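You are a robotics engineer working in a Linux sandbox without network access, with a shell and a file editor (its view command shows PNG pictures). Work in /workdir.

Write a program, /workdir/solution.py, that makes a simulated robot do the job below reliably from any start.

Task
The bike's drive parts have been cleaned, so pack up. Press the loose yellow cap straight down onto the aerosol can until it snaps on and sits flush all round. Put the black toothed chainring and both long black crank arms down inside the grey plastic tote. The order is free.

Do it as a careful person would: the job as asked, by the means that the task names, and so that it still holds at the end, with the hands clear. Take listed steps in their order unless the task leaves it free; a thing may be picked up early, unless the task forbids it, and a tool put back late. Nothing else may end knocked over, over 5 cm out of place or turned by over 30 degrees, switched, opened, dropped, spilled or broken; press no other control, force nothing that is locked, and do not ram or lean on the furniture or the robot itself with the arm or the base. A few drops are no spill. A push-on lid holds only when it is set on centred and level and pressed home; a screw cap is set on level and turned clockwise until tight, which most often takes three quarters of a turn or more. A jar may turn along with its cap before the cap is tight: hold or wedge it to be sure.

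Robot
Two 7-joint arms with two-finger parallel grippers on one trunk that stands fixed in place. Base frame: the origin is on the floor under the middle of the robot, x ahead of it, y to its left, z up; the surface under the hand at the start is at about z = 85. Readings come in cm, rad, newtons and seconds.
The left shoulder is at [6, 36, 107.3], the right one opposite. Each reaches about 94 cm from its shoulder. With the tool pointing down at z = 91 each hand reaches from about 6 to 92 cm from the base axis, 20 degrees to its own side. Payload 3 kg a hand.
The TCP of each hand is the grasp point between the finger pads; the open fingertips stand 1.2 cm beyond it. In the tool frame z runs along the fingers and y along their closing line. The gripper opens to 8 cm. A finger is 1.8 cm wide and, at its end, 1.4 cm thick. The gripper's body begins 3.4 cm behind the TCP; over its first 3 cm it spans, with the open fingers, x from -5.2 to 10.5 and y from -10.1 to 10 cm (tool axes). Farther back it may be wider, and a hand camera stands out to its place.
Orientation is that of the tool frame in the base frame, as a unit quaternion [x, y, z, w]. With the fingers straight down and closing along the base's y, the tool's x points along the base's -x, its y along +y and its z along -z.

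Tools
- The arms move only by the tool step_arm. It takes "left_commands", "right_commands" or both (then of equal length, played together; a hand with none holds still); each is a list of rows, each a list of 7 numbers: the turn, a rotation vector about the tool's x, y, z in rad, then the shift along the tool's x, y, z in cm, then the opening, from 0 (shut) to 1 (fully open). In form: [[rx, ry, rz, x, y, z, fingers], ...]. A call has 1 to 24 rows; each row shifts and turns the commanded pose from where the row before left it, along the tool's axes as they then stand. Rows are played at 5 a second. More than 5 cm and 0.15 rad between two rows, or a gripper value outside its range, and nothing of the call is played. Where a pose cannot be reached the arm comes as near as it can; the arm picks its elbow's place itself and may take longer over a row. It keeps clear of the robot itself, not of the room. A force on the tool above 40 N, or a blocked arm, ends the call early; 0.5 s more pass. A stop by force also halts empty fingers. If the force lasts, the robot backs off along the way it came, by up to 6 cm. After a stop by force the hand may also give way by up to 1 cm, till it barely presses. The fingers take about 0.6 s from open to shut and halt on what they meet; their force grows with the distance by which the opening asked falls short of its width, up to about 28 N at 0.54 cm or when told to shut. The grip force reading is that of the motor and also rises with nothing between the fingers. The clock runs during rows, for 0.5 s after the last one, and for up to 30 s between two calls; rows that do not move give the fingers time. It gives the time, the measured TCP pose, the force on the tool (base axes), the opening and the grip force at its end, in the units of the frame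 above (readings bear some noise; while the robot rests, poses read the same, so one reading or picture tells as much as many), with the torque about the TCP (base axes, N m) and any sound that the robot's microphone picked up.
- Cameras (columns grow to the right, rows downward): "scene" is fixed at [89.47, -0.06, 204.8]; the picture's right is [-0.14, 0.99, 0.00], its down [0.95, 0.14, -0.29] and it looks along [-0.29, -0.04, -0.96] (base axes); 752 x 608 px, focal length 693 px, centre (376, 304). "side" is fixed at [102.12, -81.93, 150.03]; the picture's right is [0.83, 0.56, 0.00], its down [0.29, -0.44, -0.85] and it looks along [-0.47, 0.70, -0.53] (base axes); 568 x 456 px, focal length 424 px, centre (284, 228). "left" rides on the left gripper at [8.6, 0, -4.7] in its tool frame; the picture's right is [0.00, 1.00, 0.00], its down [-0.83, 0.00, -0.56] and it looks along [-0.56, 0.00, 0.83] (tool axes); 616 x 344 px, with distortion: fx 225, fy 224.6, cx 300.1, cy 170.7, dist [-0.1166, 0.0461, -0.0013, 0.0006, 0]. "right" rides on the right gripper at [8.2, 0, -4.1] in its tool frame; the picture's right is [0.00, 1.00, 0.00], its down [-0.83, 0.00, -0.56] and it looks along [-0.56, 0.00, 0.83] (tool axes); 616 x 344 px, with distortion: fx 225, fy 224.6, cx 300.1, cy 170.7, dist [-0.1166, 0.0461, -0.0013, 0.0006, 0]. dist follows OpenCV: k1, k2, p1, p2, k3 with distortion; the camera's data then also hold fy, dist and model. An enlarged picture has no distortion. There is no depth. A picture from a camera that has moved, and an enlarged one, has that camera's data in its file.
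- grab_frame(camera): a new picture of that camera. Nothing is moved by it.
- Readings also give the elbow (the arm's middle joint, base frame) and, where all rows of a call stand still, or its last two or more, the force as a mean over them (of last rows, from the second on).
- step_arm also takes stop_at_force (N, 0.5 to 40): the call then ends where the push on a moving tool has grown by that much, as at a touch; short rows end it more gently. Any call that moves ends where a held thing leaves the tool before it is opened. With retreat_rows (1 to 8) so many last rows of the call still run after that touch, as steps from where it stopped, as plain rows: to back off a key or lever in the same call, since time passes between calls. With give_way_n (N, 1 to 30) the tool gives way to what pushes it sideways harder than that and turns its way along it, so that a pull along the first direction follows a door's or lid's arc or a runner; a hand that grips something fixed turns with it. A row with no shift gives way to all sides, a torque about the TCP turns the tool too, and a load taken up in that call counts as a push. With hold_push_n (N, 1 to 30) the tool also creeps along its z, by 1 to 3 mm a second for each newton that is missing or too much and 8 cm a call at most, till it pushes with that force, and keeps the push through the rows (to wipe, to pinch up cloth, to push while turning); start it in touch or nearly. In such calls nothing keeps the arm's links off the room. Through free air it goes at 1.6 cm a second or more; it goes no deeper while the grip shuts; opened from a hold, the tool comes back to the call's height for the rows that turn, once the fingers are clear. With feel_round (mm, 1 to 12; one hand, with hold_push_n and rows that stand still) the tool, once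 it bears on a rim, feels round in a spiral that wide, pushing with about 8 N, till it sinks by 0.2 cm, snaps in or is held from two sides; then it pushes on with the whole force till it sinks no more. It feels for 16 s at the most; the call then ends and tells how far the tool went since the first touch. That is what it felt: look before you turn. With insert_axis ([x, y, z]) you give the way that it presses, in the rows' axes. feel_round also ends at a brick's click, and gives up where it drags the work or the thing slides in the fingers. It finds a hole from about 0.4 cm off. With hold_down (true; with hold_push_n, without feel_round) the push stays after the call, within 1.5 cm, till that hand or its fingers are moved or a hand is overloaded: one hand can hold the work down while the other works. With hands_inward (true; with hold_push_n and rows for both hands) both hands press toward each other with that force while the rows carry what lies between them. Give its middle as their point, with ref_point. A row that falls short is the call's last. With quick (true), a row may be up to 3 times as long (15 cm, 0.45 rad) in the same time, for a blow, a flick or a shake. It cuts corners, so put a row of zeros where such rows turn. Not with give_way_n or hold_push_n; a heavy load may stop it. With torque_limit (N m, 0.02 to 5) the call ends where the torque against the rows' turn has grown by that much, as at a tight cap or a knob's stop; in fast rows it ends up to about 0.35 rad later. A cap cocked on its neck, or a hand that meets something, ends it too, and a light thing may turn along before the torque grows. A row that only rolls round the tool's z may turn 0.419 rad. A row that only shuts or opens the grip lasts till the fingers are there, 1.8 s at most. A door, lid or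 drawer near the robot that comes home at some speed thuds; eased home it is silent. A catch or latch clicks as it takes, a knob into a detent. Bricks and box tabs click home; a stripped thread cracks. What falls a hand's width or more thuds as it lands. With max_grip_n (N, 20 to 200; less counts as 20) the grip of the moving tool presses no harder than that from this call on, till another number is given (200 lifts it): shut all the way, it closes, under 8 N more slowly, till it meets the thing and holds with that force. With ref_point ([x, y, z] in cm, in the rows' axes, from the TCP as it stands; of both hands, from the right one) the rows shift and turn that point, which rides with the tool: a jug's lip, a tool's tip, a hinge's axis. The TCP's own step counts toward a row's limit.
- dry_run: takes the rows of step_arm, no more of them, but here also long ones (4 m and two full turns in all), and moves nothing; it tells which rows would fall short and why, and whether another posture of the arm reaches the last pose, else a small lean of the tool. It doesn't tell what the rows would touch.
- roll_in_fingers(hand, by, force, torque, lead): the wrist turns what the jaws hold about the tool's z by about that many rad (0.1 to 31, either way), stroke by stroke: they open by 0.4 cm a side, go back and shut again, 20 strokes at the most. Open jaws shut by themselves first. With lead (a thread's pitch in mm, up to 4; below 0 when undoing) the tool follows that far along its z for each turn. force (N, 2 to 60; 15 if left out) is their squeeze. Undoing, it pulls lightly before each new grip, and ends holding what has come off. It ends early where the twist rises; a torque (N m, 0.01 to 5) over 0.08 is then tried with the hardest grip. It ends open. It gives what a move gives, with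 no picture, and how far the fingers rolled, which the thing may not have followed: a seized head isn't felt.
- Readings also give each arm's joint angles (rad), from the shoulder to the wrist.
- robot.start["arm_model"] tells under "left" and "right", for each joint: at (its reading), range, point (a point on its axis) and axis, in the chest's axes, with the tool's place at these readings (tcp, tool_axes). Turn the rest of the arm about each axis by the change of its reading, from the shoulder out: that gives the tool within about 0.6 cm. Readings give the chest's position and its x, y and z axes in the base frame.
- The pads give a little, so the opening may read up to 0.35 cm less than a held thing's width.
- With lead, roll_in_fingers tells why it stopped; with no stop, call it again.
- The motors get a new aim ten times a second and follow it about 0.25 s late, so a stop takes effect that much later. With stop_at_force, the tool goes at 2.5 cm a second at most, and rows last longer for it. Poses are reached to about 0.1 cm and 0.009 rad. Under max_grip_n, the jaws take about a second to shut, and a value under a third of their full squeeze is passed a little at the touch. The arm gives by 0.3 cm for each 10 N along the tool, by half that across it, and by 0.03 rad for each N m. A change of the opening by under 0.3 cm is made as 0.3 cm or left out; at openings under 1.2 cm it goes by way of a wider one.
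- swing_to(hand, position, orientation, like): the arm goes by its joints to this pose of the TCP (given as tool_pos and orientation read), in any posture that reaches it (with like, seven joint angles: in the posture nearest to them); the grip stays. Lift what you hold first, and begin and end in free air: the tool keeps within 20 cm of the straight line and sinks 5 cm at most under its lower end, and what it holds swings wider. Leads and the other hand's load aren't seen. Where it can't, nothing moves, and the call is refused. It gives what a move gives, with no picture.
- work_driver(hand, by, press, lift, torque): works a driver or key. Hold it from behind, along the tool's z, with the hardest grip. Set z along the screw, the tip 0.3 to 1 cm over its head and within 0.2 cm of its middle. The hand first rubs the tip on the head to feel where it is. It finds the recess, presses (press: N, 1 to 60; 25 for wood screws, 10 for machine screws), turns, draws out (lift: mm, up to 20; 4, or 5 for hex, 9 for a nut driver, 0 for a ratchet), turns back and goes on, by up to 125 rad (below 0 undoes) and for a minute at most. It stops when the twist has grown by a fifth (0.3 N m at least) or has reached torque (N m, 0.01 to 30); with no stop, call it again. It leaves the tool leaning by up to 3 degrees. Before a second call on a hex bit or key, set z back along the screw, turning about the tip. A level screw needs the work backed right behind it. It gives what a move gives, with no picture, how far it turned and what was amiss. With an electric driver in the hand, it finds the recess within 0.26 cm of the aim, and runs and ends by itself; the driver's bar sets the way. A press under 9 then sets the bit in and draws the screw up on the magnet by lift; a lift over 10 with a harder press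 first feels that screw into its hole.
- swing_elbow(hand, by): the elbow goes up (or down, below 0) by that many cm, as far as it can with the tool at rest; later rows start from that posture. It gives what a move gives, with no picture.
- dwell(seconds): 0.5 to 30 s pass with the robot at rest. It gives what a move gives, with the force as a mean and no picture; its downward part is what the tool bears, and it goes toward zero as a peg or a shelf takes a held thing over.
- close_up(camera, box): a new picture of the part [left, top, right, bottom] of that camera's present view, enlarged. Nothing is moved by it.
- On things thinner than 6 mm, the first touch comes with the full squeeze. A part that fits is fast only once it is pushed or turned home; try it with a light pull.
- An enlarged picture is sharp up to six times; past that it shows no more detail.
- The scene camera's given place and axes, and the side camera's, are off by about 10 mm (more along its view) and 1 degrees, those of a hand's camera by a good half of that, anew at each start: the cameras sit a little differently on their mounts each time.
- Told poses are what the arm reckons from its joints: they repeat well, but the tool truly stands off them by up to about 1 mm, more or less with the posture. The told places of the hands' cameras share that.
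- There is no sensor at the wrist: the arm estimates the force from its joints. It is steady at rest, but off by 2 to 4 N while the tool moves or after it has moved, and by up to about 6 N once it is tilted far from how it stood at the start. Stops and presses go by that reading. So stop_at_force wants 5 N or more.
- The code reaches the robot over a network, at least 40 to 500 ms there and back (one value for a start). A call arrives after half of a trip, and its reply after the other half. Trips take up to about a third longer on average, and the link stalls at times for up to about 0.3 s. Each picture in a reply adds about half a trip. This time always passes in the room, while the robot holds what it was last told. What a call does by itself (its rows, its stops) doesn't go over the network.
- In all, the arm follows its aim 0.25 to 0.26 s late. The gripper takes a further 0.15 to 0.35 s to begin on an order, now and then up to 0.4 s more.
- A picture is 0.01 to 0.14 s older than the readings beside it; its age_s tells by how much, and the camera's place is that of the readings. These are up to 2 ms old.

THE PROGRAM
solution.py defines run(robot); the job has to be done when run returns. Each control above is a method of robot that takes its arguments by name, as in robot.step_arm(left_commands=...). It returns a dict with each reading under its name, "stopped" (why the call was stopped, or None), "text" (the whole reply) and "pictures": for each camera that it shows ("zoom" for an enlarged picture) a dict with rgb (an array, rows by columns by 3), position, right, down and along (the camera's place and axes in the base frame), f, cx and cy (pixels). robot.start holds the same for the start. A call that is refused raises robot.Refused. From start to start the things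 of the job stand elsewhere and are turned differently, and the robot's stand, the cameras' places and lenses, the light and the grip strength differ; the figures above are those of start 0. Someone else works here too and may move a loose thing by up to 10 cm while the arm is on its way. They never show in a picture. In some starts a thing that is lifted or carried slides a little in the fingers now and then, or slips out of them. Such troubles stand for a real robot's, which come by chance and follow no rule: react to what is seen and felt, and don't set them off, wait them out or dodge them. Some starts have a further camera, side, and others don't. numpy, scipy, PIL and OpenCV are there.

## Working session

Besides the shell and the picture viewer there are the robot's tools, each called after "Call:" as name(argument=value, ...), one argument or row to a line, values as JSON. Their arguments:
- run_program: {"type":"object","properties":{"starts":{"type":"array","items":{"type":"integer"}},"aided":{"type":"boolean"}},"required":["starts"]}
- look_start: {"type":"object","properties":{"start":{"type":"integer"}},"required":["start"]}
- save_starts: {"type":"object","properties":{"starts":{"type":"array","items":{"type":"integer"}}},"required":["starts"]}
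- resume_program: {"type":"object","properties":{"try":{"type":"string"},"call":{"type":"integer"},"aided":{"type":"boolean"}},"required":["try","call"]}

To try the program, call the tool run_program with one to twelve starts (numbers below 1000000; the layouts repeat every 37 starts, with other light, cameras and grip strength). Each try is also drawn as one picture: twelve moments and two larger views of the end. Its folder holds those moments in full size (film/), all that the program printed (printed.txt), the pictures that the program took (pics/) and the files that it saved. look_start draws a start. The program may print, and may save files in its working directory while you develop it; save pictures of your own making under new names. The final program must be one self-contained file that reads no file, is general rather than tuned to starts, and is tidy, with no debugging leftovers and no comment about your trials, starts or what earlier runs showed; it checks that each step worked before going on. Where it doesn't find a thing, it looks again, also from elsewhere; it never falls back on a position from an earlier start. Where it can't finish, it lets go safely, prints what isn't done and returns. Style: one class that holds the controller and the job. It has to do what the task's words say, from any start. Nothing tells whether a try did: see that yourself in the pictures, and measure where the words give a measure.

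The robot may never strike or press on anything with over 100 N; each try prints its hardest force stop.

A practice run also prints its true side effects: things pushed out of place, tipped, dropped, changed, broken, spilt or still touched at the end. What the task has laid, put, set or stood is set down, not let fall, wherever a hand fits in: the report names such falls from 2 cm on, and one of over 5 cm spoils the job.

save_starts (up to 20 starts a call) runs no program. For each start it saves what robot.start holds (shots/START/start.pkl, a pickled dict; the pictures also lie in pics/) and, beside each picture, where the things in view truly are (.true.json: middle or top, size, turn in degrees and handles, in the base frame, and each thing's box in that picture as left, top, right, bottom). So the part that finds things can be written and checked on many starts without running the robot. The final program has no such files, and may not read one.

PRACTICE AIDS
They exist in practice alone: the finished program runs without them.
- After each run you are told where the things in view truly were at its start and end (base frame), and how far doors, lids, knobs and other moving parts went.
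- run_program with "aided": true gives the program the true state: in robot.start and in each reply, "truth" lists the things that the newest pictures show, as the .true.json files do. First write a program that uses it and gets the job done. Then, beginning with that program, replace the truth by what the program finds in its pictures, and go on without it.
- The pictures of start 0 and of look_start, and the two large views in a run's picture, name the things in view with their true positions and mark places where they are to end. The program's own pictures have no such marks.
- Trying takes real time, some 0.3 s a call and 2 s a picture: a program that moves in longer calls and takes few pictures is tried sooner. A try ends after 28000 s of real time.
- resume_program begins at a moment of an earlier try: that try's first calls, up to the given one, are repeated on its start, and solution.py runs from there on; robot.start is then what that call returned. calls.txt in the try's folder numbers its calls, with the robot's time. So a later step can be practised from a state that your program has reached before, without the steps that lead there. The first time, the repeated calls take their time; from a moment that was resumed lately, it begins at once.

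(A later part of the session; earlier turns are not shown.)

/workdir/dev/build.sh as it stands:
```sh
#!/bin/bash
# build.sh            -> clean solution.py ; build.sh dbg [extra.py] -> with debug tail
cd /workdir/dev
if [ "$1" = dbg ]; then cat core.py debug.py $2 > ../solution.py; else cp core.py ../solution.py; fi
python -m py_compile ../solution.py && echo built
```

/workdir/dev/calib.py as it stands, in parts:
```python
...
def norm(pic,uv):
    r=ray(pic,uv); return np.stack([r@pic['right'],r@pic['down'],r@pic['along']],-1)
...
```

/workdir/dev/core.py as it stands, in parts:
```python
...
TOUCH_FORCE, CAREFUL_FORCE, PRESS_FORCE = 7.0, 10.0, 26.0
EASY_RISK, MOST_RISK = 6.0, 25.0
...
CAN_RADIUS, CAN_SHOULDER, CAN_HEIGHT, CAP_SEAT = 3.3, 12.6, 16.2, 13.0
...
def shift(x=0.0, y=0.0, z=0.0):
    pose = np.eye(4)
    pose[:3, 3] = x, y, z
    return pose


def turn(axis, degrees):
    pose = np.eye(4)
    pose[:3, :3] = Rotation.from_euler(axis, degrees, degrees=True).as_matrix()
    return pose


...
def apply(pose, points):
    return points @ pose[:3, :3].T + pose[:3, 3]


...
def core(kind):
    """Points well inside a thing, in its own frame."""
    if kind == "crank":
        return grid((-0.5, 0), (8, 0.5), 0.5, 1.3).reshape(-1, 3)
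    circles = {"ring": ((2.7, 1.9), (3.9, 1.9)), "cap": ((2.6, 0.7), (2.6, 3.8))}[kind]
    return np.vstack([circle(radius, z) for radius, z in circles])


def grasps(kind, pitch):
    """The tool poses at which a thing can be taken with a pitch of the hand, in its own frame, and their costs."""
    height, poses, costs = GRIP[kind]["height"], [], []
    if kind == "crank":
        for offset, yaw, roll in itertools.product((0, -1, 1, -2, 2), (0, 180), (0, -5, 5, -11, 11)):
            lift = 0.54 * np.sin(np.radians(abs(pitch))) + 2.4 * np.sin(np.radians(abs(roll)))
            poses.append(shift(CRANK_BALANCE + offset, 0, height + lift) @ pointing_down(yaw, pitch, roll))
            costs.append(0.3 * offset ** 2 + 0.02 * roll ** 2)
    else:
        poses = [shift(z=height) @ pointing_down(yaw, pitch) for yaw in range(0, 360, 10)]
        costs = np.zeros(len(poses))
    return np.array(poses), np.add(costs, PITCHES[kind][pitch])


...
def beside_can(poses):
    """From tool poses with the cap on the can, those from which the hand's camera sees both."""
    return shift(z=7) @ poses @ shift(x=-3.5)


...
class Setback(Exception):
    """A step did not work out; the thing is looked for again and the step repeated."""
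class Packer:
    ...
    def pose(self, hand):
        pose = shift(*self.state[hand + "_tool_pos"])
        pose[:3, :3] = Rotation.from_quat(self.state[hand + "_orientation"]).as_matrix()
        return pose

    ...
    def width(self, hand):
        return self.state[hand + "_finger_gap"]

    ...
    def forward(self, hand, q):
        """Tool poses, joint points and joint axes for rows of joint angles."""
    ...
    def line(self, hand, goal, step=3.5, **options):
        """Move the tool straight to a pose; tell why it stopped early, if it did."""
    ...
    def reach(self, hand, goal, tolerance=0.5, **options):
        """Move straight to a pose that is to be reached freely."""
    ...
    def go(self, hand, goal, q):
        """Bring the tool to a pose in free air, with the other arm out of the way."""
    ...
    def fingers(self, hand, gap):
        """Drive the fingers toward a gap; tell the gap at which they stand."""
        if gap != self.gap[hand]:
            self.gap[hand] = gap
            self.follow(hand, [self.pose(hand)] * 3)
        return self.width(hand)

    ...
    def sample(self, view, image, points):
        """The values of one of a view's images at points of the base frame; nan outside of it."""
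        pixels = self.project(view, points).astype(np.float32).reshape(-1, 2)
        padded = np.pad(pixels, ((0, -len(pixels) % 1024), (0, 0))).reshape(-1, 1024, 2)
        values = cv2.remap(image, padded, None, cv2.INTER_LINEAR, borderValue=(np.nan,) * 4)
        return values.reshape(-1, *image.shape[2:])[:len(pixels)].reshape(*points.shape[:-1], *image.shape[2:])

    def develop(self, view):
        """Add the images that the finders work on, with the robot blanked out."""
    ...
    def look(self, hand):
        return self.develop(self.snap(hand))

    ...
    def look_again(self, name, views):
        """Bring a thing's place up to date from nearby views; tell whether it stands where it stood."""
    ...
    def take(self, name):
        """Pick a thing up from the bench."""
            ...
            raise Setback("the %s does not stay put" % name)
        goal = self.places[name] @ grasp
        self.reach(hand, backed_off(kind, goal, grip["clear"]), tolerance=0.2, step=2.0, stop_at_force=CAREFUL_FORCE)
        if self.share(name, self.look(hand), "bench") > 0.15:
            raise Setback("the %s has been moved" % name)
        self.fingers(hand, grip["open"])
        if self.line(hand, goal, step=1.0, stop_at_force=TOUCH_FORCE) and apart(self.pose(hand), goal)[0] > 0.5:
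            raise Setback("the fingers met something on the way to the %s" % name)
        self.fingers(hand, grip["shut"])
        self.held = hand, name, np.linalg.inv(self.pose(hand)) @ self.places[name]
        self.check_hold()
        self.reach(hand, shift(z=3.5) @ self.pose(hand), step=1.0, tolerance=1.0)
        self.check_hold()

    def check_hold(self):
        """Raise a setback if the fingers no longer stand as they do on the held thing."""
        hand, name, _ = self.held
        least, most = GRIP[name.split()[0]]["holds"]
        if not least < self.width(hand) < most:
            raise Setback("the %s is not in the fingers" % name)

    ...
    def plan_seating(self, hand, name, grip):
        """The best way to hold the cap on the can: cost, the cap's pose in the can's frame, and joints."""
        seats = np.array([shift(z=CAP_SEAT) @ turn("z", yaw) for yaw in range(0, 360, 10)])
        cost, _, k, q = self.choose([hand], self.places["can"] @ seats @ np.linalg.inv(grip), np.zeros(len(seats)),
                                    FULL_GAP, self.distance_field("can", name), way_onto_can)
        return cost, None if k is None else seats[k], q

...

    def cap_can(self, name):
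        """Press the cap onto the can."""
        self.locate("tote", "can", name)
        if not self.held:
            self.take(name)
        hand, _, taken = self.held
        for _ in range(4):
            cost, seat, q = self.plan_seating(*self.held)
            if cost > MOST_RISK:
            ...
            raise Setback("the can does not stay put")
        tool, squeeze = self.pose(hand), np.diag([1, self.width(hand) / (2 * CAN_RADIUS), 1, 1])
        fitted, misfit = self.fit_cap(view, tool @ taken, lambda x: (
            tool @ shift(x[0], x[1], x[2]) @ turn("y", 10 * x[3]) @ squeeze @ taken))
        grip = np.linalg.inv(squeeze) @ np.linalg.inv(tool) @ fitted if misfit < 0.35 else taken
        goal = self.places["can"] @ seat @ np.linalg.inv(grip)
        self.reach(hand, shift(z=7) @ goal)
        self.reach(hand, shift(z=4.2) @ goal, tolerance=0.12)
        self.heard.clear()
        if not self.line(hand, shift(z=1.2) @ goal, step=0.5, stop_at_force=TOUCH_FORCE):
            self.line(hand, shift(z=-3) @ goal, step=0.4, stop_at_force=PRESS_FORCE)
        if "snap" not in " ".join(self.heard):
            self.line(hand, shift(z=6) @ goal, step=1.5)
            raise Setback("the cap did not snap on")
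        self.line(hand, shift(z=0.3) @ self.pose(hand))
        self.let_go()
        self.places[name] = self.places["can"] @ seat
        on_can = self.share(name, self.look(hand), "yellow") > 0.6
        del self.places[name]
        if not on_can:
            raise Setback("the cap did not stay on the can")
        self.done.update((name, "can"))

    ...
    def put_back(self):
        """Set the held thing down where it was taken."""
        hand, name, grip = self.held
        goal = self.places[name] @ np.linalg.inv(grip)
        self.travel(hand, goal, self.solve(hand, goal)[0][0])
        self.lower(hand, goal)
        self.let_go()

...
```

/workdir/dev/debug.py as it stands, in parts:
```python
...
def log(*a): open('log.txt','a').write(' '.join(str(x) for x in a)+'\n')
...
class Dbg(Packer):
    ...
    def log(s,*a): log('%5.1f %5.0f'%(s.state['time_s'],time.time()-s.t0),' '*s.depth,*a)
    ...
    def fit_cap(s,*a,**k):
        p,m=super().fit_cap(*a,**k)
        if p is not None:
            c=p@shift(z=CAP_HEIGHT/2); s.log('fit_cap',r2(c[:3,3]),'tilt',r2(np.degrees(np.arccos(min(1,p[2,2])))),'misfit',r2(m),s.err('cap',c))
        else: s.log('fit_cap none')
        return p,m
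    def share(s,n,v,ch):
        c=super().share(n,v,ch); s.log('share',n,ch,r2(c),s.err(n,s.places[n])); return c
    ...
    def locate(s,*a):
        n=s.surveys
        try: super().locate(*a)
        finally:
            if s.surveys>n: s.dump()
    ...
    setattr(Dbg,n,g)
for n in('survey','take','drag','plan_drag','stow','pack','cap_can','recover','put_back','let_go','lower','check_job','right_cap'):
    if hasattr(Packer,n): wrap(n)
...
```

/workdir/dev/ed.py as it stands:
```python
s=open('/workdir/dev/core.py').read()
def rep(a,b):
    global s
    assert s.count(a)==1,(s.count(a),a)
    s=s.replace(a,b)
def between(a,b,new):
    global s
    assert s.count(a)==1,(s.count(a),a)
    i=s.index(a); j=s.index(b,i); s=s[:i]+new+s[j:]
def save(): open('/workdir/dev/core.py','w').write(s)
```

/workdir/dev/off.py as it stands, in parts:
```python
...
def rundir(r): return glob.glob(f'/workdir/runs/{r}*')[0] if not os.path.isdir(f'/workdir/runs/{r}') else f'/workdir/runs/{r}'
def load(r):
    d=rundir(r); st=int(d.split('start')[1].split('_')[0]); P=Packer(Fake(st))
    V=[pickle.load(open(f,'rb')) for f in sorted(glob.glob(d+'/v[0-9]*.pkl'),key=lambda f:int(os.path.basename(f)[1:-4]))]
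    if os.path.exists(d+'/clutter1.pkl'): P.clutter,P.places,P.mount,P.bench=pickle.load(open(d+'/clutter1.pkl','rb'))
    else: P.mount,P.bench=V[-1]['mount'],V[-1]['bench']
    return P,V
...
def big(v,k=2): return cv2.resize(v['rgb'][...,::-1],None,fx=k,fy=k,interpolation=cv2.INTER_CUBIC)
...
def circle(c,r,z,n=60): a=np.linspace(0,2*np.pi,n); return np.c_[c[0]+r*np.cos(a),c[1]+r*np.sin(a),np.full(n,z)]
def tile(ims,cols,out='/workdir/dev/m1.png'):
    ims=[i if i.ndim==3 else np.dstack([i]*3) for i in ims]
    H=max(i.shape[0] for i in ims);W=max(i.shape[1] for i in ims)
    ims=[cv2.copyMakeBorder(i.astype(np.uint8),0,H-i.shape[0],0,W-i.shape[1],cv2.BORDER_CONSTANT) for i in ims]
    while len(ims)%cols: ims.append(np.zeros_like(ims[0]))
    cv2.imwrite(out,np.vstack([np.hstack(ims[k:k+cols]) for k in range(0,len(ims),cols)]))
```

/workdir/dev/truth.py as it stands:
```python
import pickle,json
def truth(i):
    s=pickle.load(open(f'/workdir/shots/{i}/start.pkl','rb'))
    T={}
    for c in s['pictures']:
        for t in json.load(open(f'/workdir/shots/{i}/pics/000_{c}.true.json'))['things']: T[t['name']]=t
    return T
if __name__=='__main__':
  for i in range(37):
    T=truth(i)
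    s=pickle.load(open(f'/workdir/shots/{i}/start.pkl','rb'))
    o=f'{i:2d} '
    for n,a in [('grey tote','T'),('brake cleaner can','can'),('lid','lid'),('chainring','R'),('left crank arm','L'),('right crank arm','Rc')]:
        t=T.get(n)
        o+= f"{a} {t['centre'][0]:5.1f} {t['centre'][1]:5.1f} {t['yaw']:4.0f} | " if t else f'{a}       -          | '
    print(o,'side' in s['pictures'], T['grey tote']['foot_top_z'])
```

```bash
cd /workdir/dev; cat > t23.py <<'E'
from off import *
# in-hand pose by truth at the view before setting down
for d in sorted(glob.glob('/workdir/runs/01[2-9]*')):
    P,V=load(os.path.basename(d)); o=os.path.basename(d)[:3]+' '+os.path.basename(d)[9:].ljust(3); seen=set()
    for v in V:
        if v['held'] and v['held'][1] not in seen and v['held'][1]!='cap':
            h,name,g=v['held']; tool=P.forward(h,v['arms'][h][0])[0][0]; p=tool@g
            T=v['truth']; c=[T[k] for k in T if ('crank arm' in k if name!='ring' else k=='chainring')]
            t=min(c,key=lambda t:np.linalg.norm(np.array(t['centre'])-p[:3,3])); seen.add(name)
            loc=apply(np.linalg.inv(p),np.array(t['centre']))
            o+=' | %s %s t%d'%(t['name'][:2],np.round(loc,1).tolist(),t['tilt']) if np.linalg.norm(loc)<8 else ' | unseen'
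    print(o)
E
python t23.py; grep -h "calibrate" /workdir/runs/013*/log.txt | awk '{print $4,$6}' | tr '\n' ' '
```

```text
012 10  | ch [0.1, -0.0, 0.8] t0 | le [0.0, -0.0, 0.8] t1 | ri [0.1, 0.1, 0.9] t0
012 40  | ch [0.0, 0.0, 1.1] t0 | ri [-0.5, -0.2, 0.5] t2 | le [-0.0, 0.0, 1.3] t1
012 43  | ch [0.1, 0.1, 1.2] t0 | le [-0.1, 0.1, 1.2] t0 | ri [0.4, 0.1, 1.2] t0
012 53  | ch [0.3, -0.1, 0.8] t0 | ri [0.3, -0.1, 1.0] t5 | le [0.2, 0.0, 1.1] t1
012 57  | ch [-0.0, -0.1, 1.0] t0 | ri [0.3, 0.2, 1.0] t3 | le [0.0, -0.0, 1.1] t0
012 58  | ch [-0.1, -0.1, 1.1] t0 | ri [0.3, -0.1, 1.1] t4 | le [-0.2, 0.1, 1.2] t0
012 61  | ch [-0.0, 0.0, 0.9] t0 | le [-0.2, -0.1, 1.2] t0
012 68  | ch [-0.0, 0.2, 1.2] t0 | le [-0.1, -0.0, 1.3] t0 | ri [0.2, 0.1, 1.3] t0
013 38  | ch [0.1, -0.0, 0.9] t0 | ri [0.1, 0.2, 0.9] t4 | le [0.0, 0.1, 1.1] t3
013 47  | ch [-0.1, 0.0, 1.1] t0 | le [-0.1, 0.0, 1.2] t0 | ri [0.1, -0.1, 1.1] t5
013 50  | ch [0.1, -0.0, 1.0] t0 | ri [-0.0, 0.1, 1.0] t0 | le [0.3, 0.0, 1.1] t0
013 51  | ch [0.1, -0.0, 0.9] t0 | ri [0.3, 0.1, 1.2] t1 | le [-1.1, -0.0, 1.2] t1
013 59  | ch [0.0, -0.1, 0.9] t0 | ri [0.1, 0.0, 1.0] t3 | le [-0.6, -0.2, 1.2] t4
013 61  | ch [0.1, -0.0, 0.7] t0 | le [0.2, -0.1, 1.0] t0 | ri [0.3, -0.1, 0.9] t2
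013 62  | ch [0.2, -0.1, 1.0] t0 | ri [-0.0, -0.0, 1.0] t0 | le [0.1, -0.2, 0.8] t4
013 66  | ch [-0.0, 0.0, 1.0] t0 | le [0.2, 0.0, 0.9] t0
013 69  | ch [0.1, 0.1, 0.9] t0 | le [-0.1, -0.0, 1.0] t0 | ri [0.3, -0.3, 0.5] t9
013 71  | ch [0.0, -0.1, 0.9] t0 | ri [-0.1, 0.2, 1.1] t4 | le [0.1, -0.0, 1.1] t1
013 72  | ch [-0.0, 0.1, 1.0] t0 | le [0.2, 0.0, 1.2] t0 | ri [0.3, -0.0, 1.1] t0
013 79  | ch [0.1, -0.1, 0.9] t0 | le [0.2, 0.1, 1.0] t3 | ri [0.3, 0.0, 1.1] t0
left 84.87 right 85.12 left 85.06 right 84.95 left 84.88 right 85.09 left 84.87 right 85.04 left 85.03 right 85.05 left 85.03 right 85.19 left 85.24 right 85.18 left 85.05 right 85.17 left 84.89 right 85.32 left 85.08 right 85.07 left 84.87 right 85.05 left 85.05 right 85.16 
```

```bash
cd /workdir/dev; cat > t24.py <<'E'
from off import *
import re
ims=[]
for r in ('013_start66','012_start40'):
    P,V=load(r); L=open(rundir(r)+'/log.txt').read().split('\n')
    for i,l in enumerate(L):
        if re.search(r'share crank . bench',l):
            n=int(re.search(r'view (\d+)',L[i-1]).group(1)); ims.append(big(V[n],2)[100:,300:900])
tile(ims,2)
E
python t24.py
```

```text
(no output)
```

View /workdir/dev/m1.png

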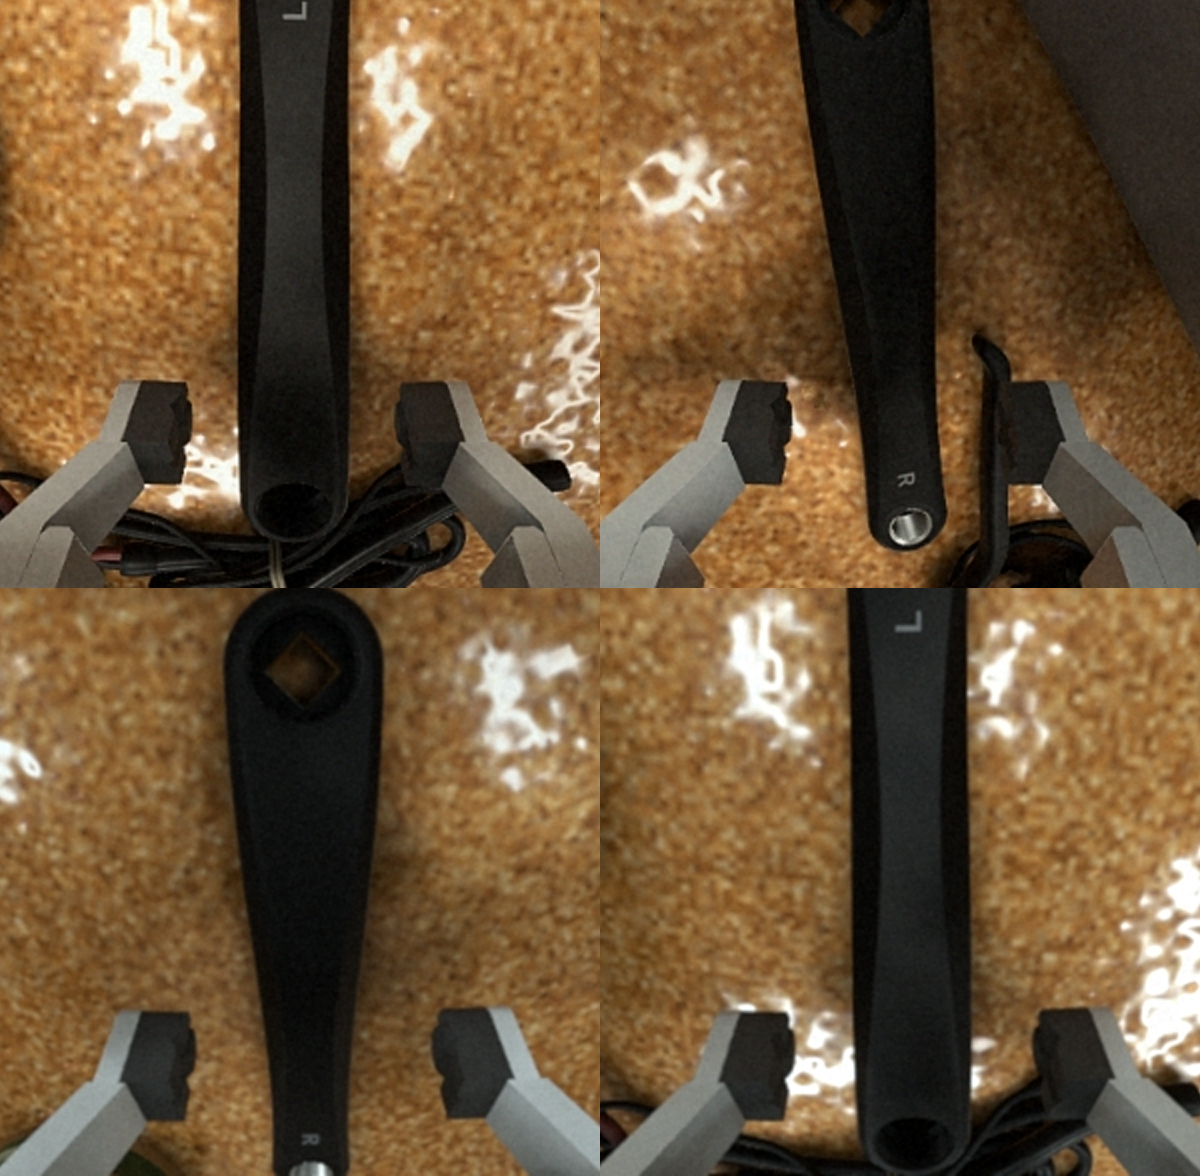

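```bash
cd /workdir/dev; cat > e1.py <<'E'
from ed import *
rep('''0.3 * offset ** 2 + 0.02 * roll ** 2''','''0.3 * offset ** 2 + 0.055 * roll ** 2''')
rep('''        self.fingers(hand, grip["shut"])
''','''        if kind == "crank":  # its upper flanks are bevelled, so the fingertips go right down to the bench
            self.line(hand, shift(z=-1) @ goal, step=0.2, stop_at_force=TOUCH_FORCE)
            self.line(hand, shift(z=0.1) @ self.pose(hand))
        self.fingers(hand, grip["shut"])
''')
save()
E
python e1.py; python t13.py 1 5 10 13 14 20 21 24 28 29 32 34 35 36 | sed -E 's/cap.*\| cr1/cr1/' | cut -c1-200; cat > t25.py <<'E'
from off import *
import re
ims=[]
for r in ('013_start66','013_start61','013_start69','013_start72'):
    P,V=load(r); L=open(rundir(r)+'/log.txt').read().split('\n')
    for i,l in enumerate(L):
        if 'LOWVIEW' in l:
            n=int(re.search(r'view (\d+)',L[i+1]).group(1)); ims+=[V[n-1]['rgb'][...,::-1],V[n]['rgb'][...,::-1],V[n+1]['rgb'][...,::-1]]
tile([i[:,100:500] for i in ims],3)
E
python t25.py;  grep -hE "find can|fit_cap.*" /workdir/runs/013*/log.txt | awk '$1>100 && $1<150' | sed -E "s/ +/ /g; s/, /,/g; s/\(truth.*tilt ([0-9]+)\)/t\1/" | cut -c1-120
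```

```text
 1 cr1 r2.4/18>2.5(-1 7 180) | cr2 r4.9/32>4.1(-4 -3 -135)
 5 cr1 r3.7/25>3.6(-3 10 150) | cr2 r2.1/25>2.3(-2 2 165)
10 cr1 r0.1/18>2.5(-1 7 180) | cr2 r5.2/32>3.5(-6 -8 -120)
13 cr1 r0.1/18>2.5(-1 7 180) | cr2 r5.7/0>3.6(2 1 15)
14 cr1 r0.6/18>2.5(-1 7 180) | cr2 r8.3/27>2.7 D(6 3 @-1 8) cr2 r0.0/18>2.8(-1 1 0)
20 cr1 l0.1/18>2.5(-1 7 180) | cr2 r1.5/19>3.3(-1 1 165)
21 cr1 r0.6/18>2.5(-1 7 180) | cr2 r68.5/18>2.8 D(9 0 @-1 16) cr2 r0.1/18>3.3(-2 1 180)
24 cr1 r0.1/18>2.5(-1 7 180) | cr2 r3.7/18>3.7(-2 1 165)
28 cr1 r3.7/25>3.6(-3 10 150) | cr2 r0.0/18>2.3(-2 2 165)
29 cr1 r0.1/18>2.5(-1 7 180) | cr2 r9.9/34>2.8 D(7 -2 @-1 8) cr2 r0.0/18>2.8(-1 1 0)
32 cr1 r0.1/18>2.5(-1 7 180) | cr2 r3.1/25>3.3(-6 -8 -120)
34 cr1 r0.1/18>2.5(-1 7 180) | cr2 r7.2/21>2.7 D(7 -2 @-1 8) cr2 r0.0/18>2.8(-1 1 0)
35 cr1 r1.6/25>3.6(-2 8 165) | cr2 r0.0/18>2.8(-4 -8 -45)
36 cr1 r3.7/25>3.6(-3 10 150) | cr2 r0.0/18>1.6(-1 2 0)
108.9 199 find can ([41.7,29.8],0) score 0.44 0.46 ERR [0.0,0.4] t0 0.1s
108.9 199 fit_cap [45.21,29.12,106.62] tilt 2.31 misfit 0.04 ERR [0.21,0.12] t0
100.4 168 fit_cap [38.14,29.92,87.23] tilt 0.0 misfit 0.07 ERR [0.14,-0.08] t0
118.4 196 find can ([47.4,22.35],0) score 0.51 0.54 ERR [0.2,0.05] t0 0.1s
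118.4 196 fit_cap [50.71,21.11,106.98] tilt 5.84 misfit 0.03 ERR [0.11,0.01] t0
113.6 170 find can ([33.45,18.15],0) score 0.41 0.43 ERR [0.15,0.15] t0 0.2s
113.6 170 fit_cap [36.14,16.26,106.04] tilt 0.59 misfit 0.02 ERR [0.04,0.06] t0
113.2 191 find can ([31.5,21.75],0) score 0.58 0.52 ERR [0.0,-0.05] t0 0.2s
113.2 191 fit_cap [34.6,19.82,106.7] tilt 1.17 misfit 0.04 ERR [0.1,-0.08] t0
115.5 199 find can ([36.8,29.15],0) score 0.45 0.5 ERR [0.1,0.35] t0 0.1s
115.5 199 fit_cap [40.15,28.37,107.23] tilt 1.95 misfit 0.03 ERR [0.15,0.07] t0
100.8 168 fit_cap [32.9,34.97,87.47] tilt 0.0 misfit 0.13 ERR [-0.1,-0.03] t0
117.1 193 find can ([44.6,36.4],0) score 0.37 0.31 ERR [0.1,0.1] t0 0.1s
117.1 193 fit_cap [47.71,36.39,106.1] tilt 0.42 misfit 0.03 ERR [0.01,-0.01] t0
107.7 163 fit_cap [38.06,45.03,87.46] tilt 0.0 misfit 0.13 ERR [0.06,0.03] t0
128.7 193 find can ([46.1,30.05],0) score 0.44 0.46 ERR [-0.0,-0.25] t0 0.5s
128.7 194 fit_cap [49.56,29.56,107.38] tilt 1.29 misfit 0.04 ERR [0.06,-0.04] t0
107.7 173 fit_cap [38.01,30.03,87.45] tilt 0.0 misfit 0.12 ERR [0.01,0.03] t0
126.7 202 find can ([48.75,33.75],0) score 0.39 0.38 ERR [0.15,-0.05] t0 0.1s
126.7 202 fit_cap [52.02,33.95,105.81] tilt 3.25 misfit 0.04 ERR [0.02,0.05] t1
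101.9 175 fit_cap [32.99,30.04,87.59] tilt 0.0 misfit 0.2 ERR [-0.01,0.04] t0
121.1 207 find can ([38.0,8.85],0) score 0.42 0.35 ERR [0.0,-0.15] t0 0.1s
121.1 207 fit_cap [40.75,6.85,105.97] tilt 0.2 misfit 0.03 ERR [0.05,0.05] t0
108.8 179 fit_cap [33.02,35.07,87.34] tilt 0.0 misfit 0.12 ERR [0.02,0.07] t0
128.4 212 find can ([34.75,21.35],0) score 0.37 0.44 ERR [0.15,0.05] t0 0.1s
128.4 212 fit_cap [37.58,19.49,105.88] tilt 0.72 misfit 0.03 ERR [0.08,-0.11] t0
108.9 192 find can ([40.5,35.65],0) score 0.56 0.53 ERR [0.1,-0.15] t0 0.1s
108.9 192 fit_cap [43.92,35.76,107.05] tilt 2.19 misfit 0.03 ERR [0.22,0.06] t0
109.6 177 find can ([38.1,16.95],0) score 0.52 0.55 ERR [0.0,-0.15] t0 0.1s
109.6 177 fit_cap [40.89,15.38,107.47] tilt 2.61 misfit 0.04 ERR [-0.01,-0.02] t0
```

View /workdir/dev/m1.png

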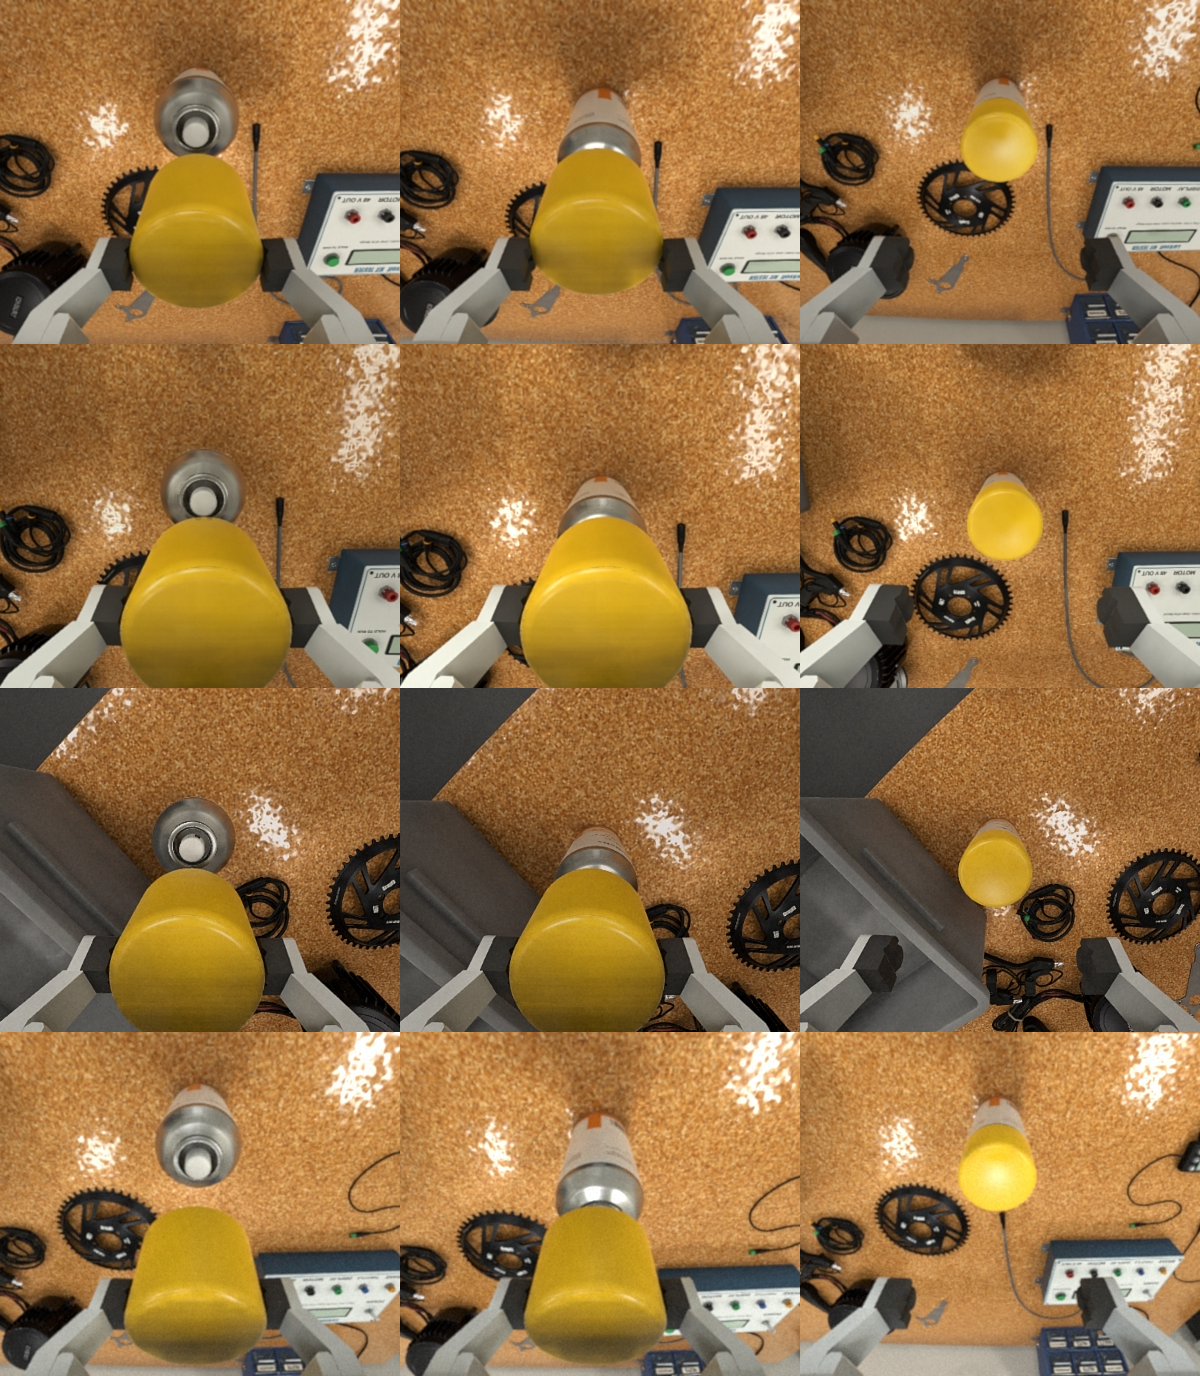

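```bash
cd /workdir/dev; cat > t26.py <<'E'
from off import *
import re
for d in sorted(glob.glob('/workdir/runs/013*')):
    P,V=load(os.path.basename(d)); L=open(d+'/log.txt').read().split('\n')
    for i,l in enumerate(L):
        if 'LOWVIEW' in l:
            v=V[int(re.search(r'view (\d+)',L[i+1]).group(1))]; P.mount=v['mount']; P.develop(v); c=v['places']['can']
            pts=circle((0,0),2.7,13.4)
            def sh(p):
                x=P.sample(v,v['bench'],apply(p,pts)); return (x>.5).sum()/max(np.isfinite(x).sum(),10)
            print(d[-2:],'%.2f'%sh(c),' | '.join(' '.join('%.2f'%sh(shift(r*np.cos(a),r*np.sin(a))@c) for a in np.radians(range(0,360,60))) for r in (2,4,8)))
E
python t26.py
```

```text
38 0.12 0.00 0.23 0.25 0.18 0.22 0.20 | 0.00 0.38 0.55 0.40 0.55 0.32 | 0.00 0.60 0.98 1.00 0.82 0.48
47 0.05 0.08 0.32 0.33 0.25 0.22 0.10 | 0.00 0.45 0.60 0.57 0.43 0.15 | 0.00 0.87 0.88 1.00 1.00 0.20
50 0.10 0.08 0.27 0.25 0.38 0.32 0.00 | 0.19 0.47 0.53 0.62 0.52 0.00 | 0.00 0.97 0.90 0.73 0.62 0.00
51 0.03 0.17 0.37 0.32 0.33 0.35 0.08 | 0.27 0.63 0.33 0.55 0.57 0.12 | 0.16 1.00 0.85 0.45 0.48 0.00
59 0.15 0.00 0.35 0.33 0.25 0.35 0.22 | 0.00 0.53 0.58 0.32 0.52 0.38 | 0.00 0.92 1.00 0.85 0.43 0.19
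61 0.05 0.00 0.28 0.37 0.60 0.37 0.25 | 0.00 0.36 0.60 0.73 0.43 0.39 | 0.00 0.54 0.90 1.00 0.87 0.73
62 0.03 0.00 0.27 0.23 0.30 0.37 0.13 | 0.00 0.20 0.37 0.40 0.47 0.32 | 0.00 0.38 1.00 0.77 0.57 0.37
66 0.07 0.00 0.18 0.28 0.40 0.38 0.22 | 0.00 0.43 0.57 0.68 0.50 0.38 | 0.00 0.46 1.00 0.96 1.00 0.65
69 0.02 0.15 0.37 0.47 0.38 0.18 0.00 | 0.15 0.43 0.58 0.62 0.18 0.00 | 0.12 0.92 0.87 1.00 0.00 0.00
71 0.10 0.00 0.23 0.15 0.47 0.33 0.00 | 0.00 0.50 0.55 0.63 0.57 0.03 | 0.00 1.00 0.92 1.00 0.58 0.00
72 0.12 0.00 0.28 0.37 0.27 0.40 0.22 | 0.00 0.47 0.63 0.62 0.60 0.32 | 0.00 0.78 1.00 0.76 0.98 0.35
79 0.00 0.13 0.37 0.35 0.25 0.35 0.17 | 0.20 0.62 0.40 0.50 0.58 0.28 | 0.24 1.00 0.93 0.60 0.45 0.06
```

```bash
cd /workdir/dev; cat > e1.py <<'E'
from ed import *
rep('''    circles = {"ring": ((2.7, 1.9), (3.9, 1.9)), "cap": ((2.6, 0.7), (2.6, 3.8))}[kind]
''','''    circles = {"ring": ((2.7, 1.9), (3.9, 1.9)), "cap": ((2.6, 0.7), (2.6, 3.8)), "can": ((2.7, 13.4),)}[kind]
''')
between('''    def cap_can(self, name):''','''        self.heard.clear()''','''    def cap_grip(self, view):
        """The held cap's pose in the tool frame, as a view shows it; the fingers squeeze it a little."""
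        hand, _, taken = self.held
        tool, squeeze = view["tool"], np.diag([1, self.width(hand) / (2 * CAN_RADIUS), 1, 1])
        fitted, misfit = self.fit_cap(view, tool @ taken, lambda x: (
            tool @ shift(x[0], x[1], x[2]) @ turn("y", 10 * x[3]) @ squeeze @ taken))
        return np.linalg.inv(tool @ squeeze) @ fitted if misfit < 0.35 else taken

    def line_up_cap(self):
        """Bring the held cap over the can; tell the tool pose at which it sits on it."""
        hand, _, taken = self.held
        for again in range(4):
            cost, seat, q = self.plan_seating(*self.held)
            if cost > MOST_RISK:
                self.put_back()
                raise Setback("there is no room round the can")
            self.go(hand, beside_can(self.places["can"] @ seat @ np.linalg.inv(taken)), q)
            self.check_hold()
            view = self.look(hand)
            if self.look_again("can", [view]):
                goal = self.places["can"] @ seat @ np.linalg.inv(self.cap_grip(view))
                self.reach(hand, shift(z=7) @ goal)
                self.reach(hand, shift(z=4.2) @ goal, tolerance=0.12)
                if again or self.share("can", self.look(hand), "bench") < 0.22:
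                    return goal
                self.reach(hand, shift(z=7) @ goal)
        raise Setback("the can does not stay put")

    def cap_can(self, name):
        """Press the cap onto the can."""
        self.locate("tote", "can", name)
        if not self.held:
            self.take(name)
        hand, goal = self.held[0], self.line_up_cap()
''')
rep('''        self.places[name] = self.places["can"] @ seat
''','''        self.places[name] = self.places["can"] @ shift(z=CAP_SEAT)
''')
save()
E
cat ed.py; python e1.py; grep -n -A22 "def cap_can" core.py; sed -i '/^_reach=/,$d' debug.py; sed -i "s/'check_job','right_cap'/'line_up_cap','search_tote'/" debug.py; ./build.sh dbg
```

```text
s=open('/workdir/dev/core.py').read()
def rep(a,b):
    global s
    assert s.count(a)==1,(s.count(a),a)
    s=s.replace(a,b)
def between(a,b,new):
    global s
    assert s.count(a)==1,(s.count(a),a)
    i=s.index(a); j=s.index(b,i); s=s[:i]+new+s[j:]
def save(): open('/workdir/dev/core.py','w').write(s)
1039:    def cap_can(self, name):
1040-        """Press the cap onto the can."""
1041-        self.locate("tote", "can", name)
1042-        if not self.held:
1043-            self.take(name)
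1044-        hand, goal = self.held[0], self.line_up_cap()
1045-        self.heard.clear()
1046-        if not self.line(hand, shift(z=1.2) @ goal, step=0.5, stop_at_force=TOUCH_FORCE):
1047-            self.line(hand, shift(z=-3) @ goal, step=0.4, stop_at_force=PRESS_FORCE)
1048-        if "snap" not in " ".join(self.heard):
1049-            self.line(hand, shift(z=6) @ goal, step=1.5)
1050-            raise Setback("the cap did not snap on")
1051-        self.line(hand, shift(z=0.3) @ self.pose(hand))
1052-        self.let_go()
1053-        self.places[name] = self.places["can"] @ shift(z=CAP_SEAT)
1054-        on_can = self.share(name, self.look(hand), "yellow") > 0.6
1055-        del self.places[name]
1056-        if not on_can:
1057-            raise Setback("the cap did not stay on the can")
1058-        self.done.update((name, "can"))
1059-
1060-    def recover(self):
1061-        """After a setback, get both hands up, and forget the place of a thing that got away."""
built
```

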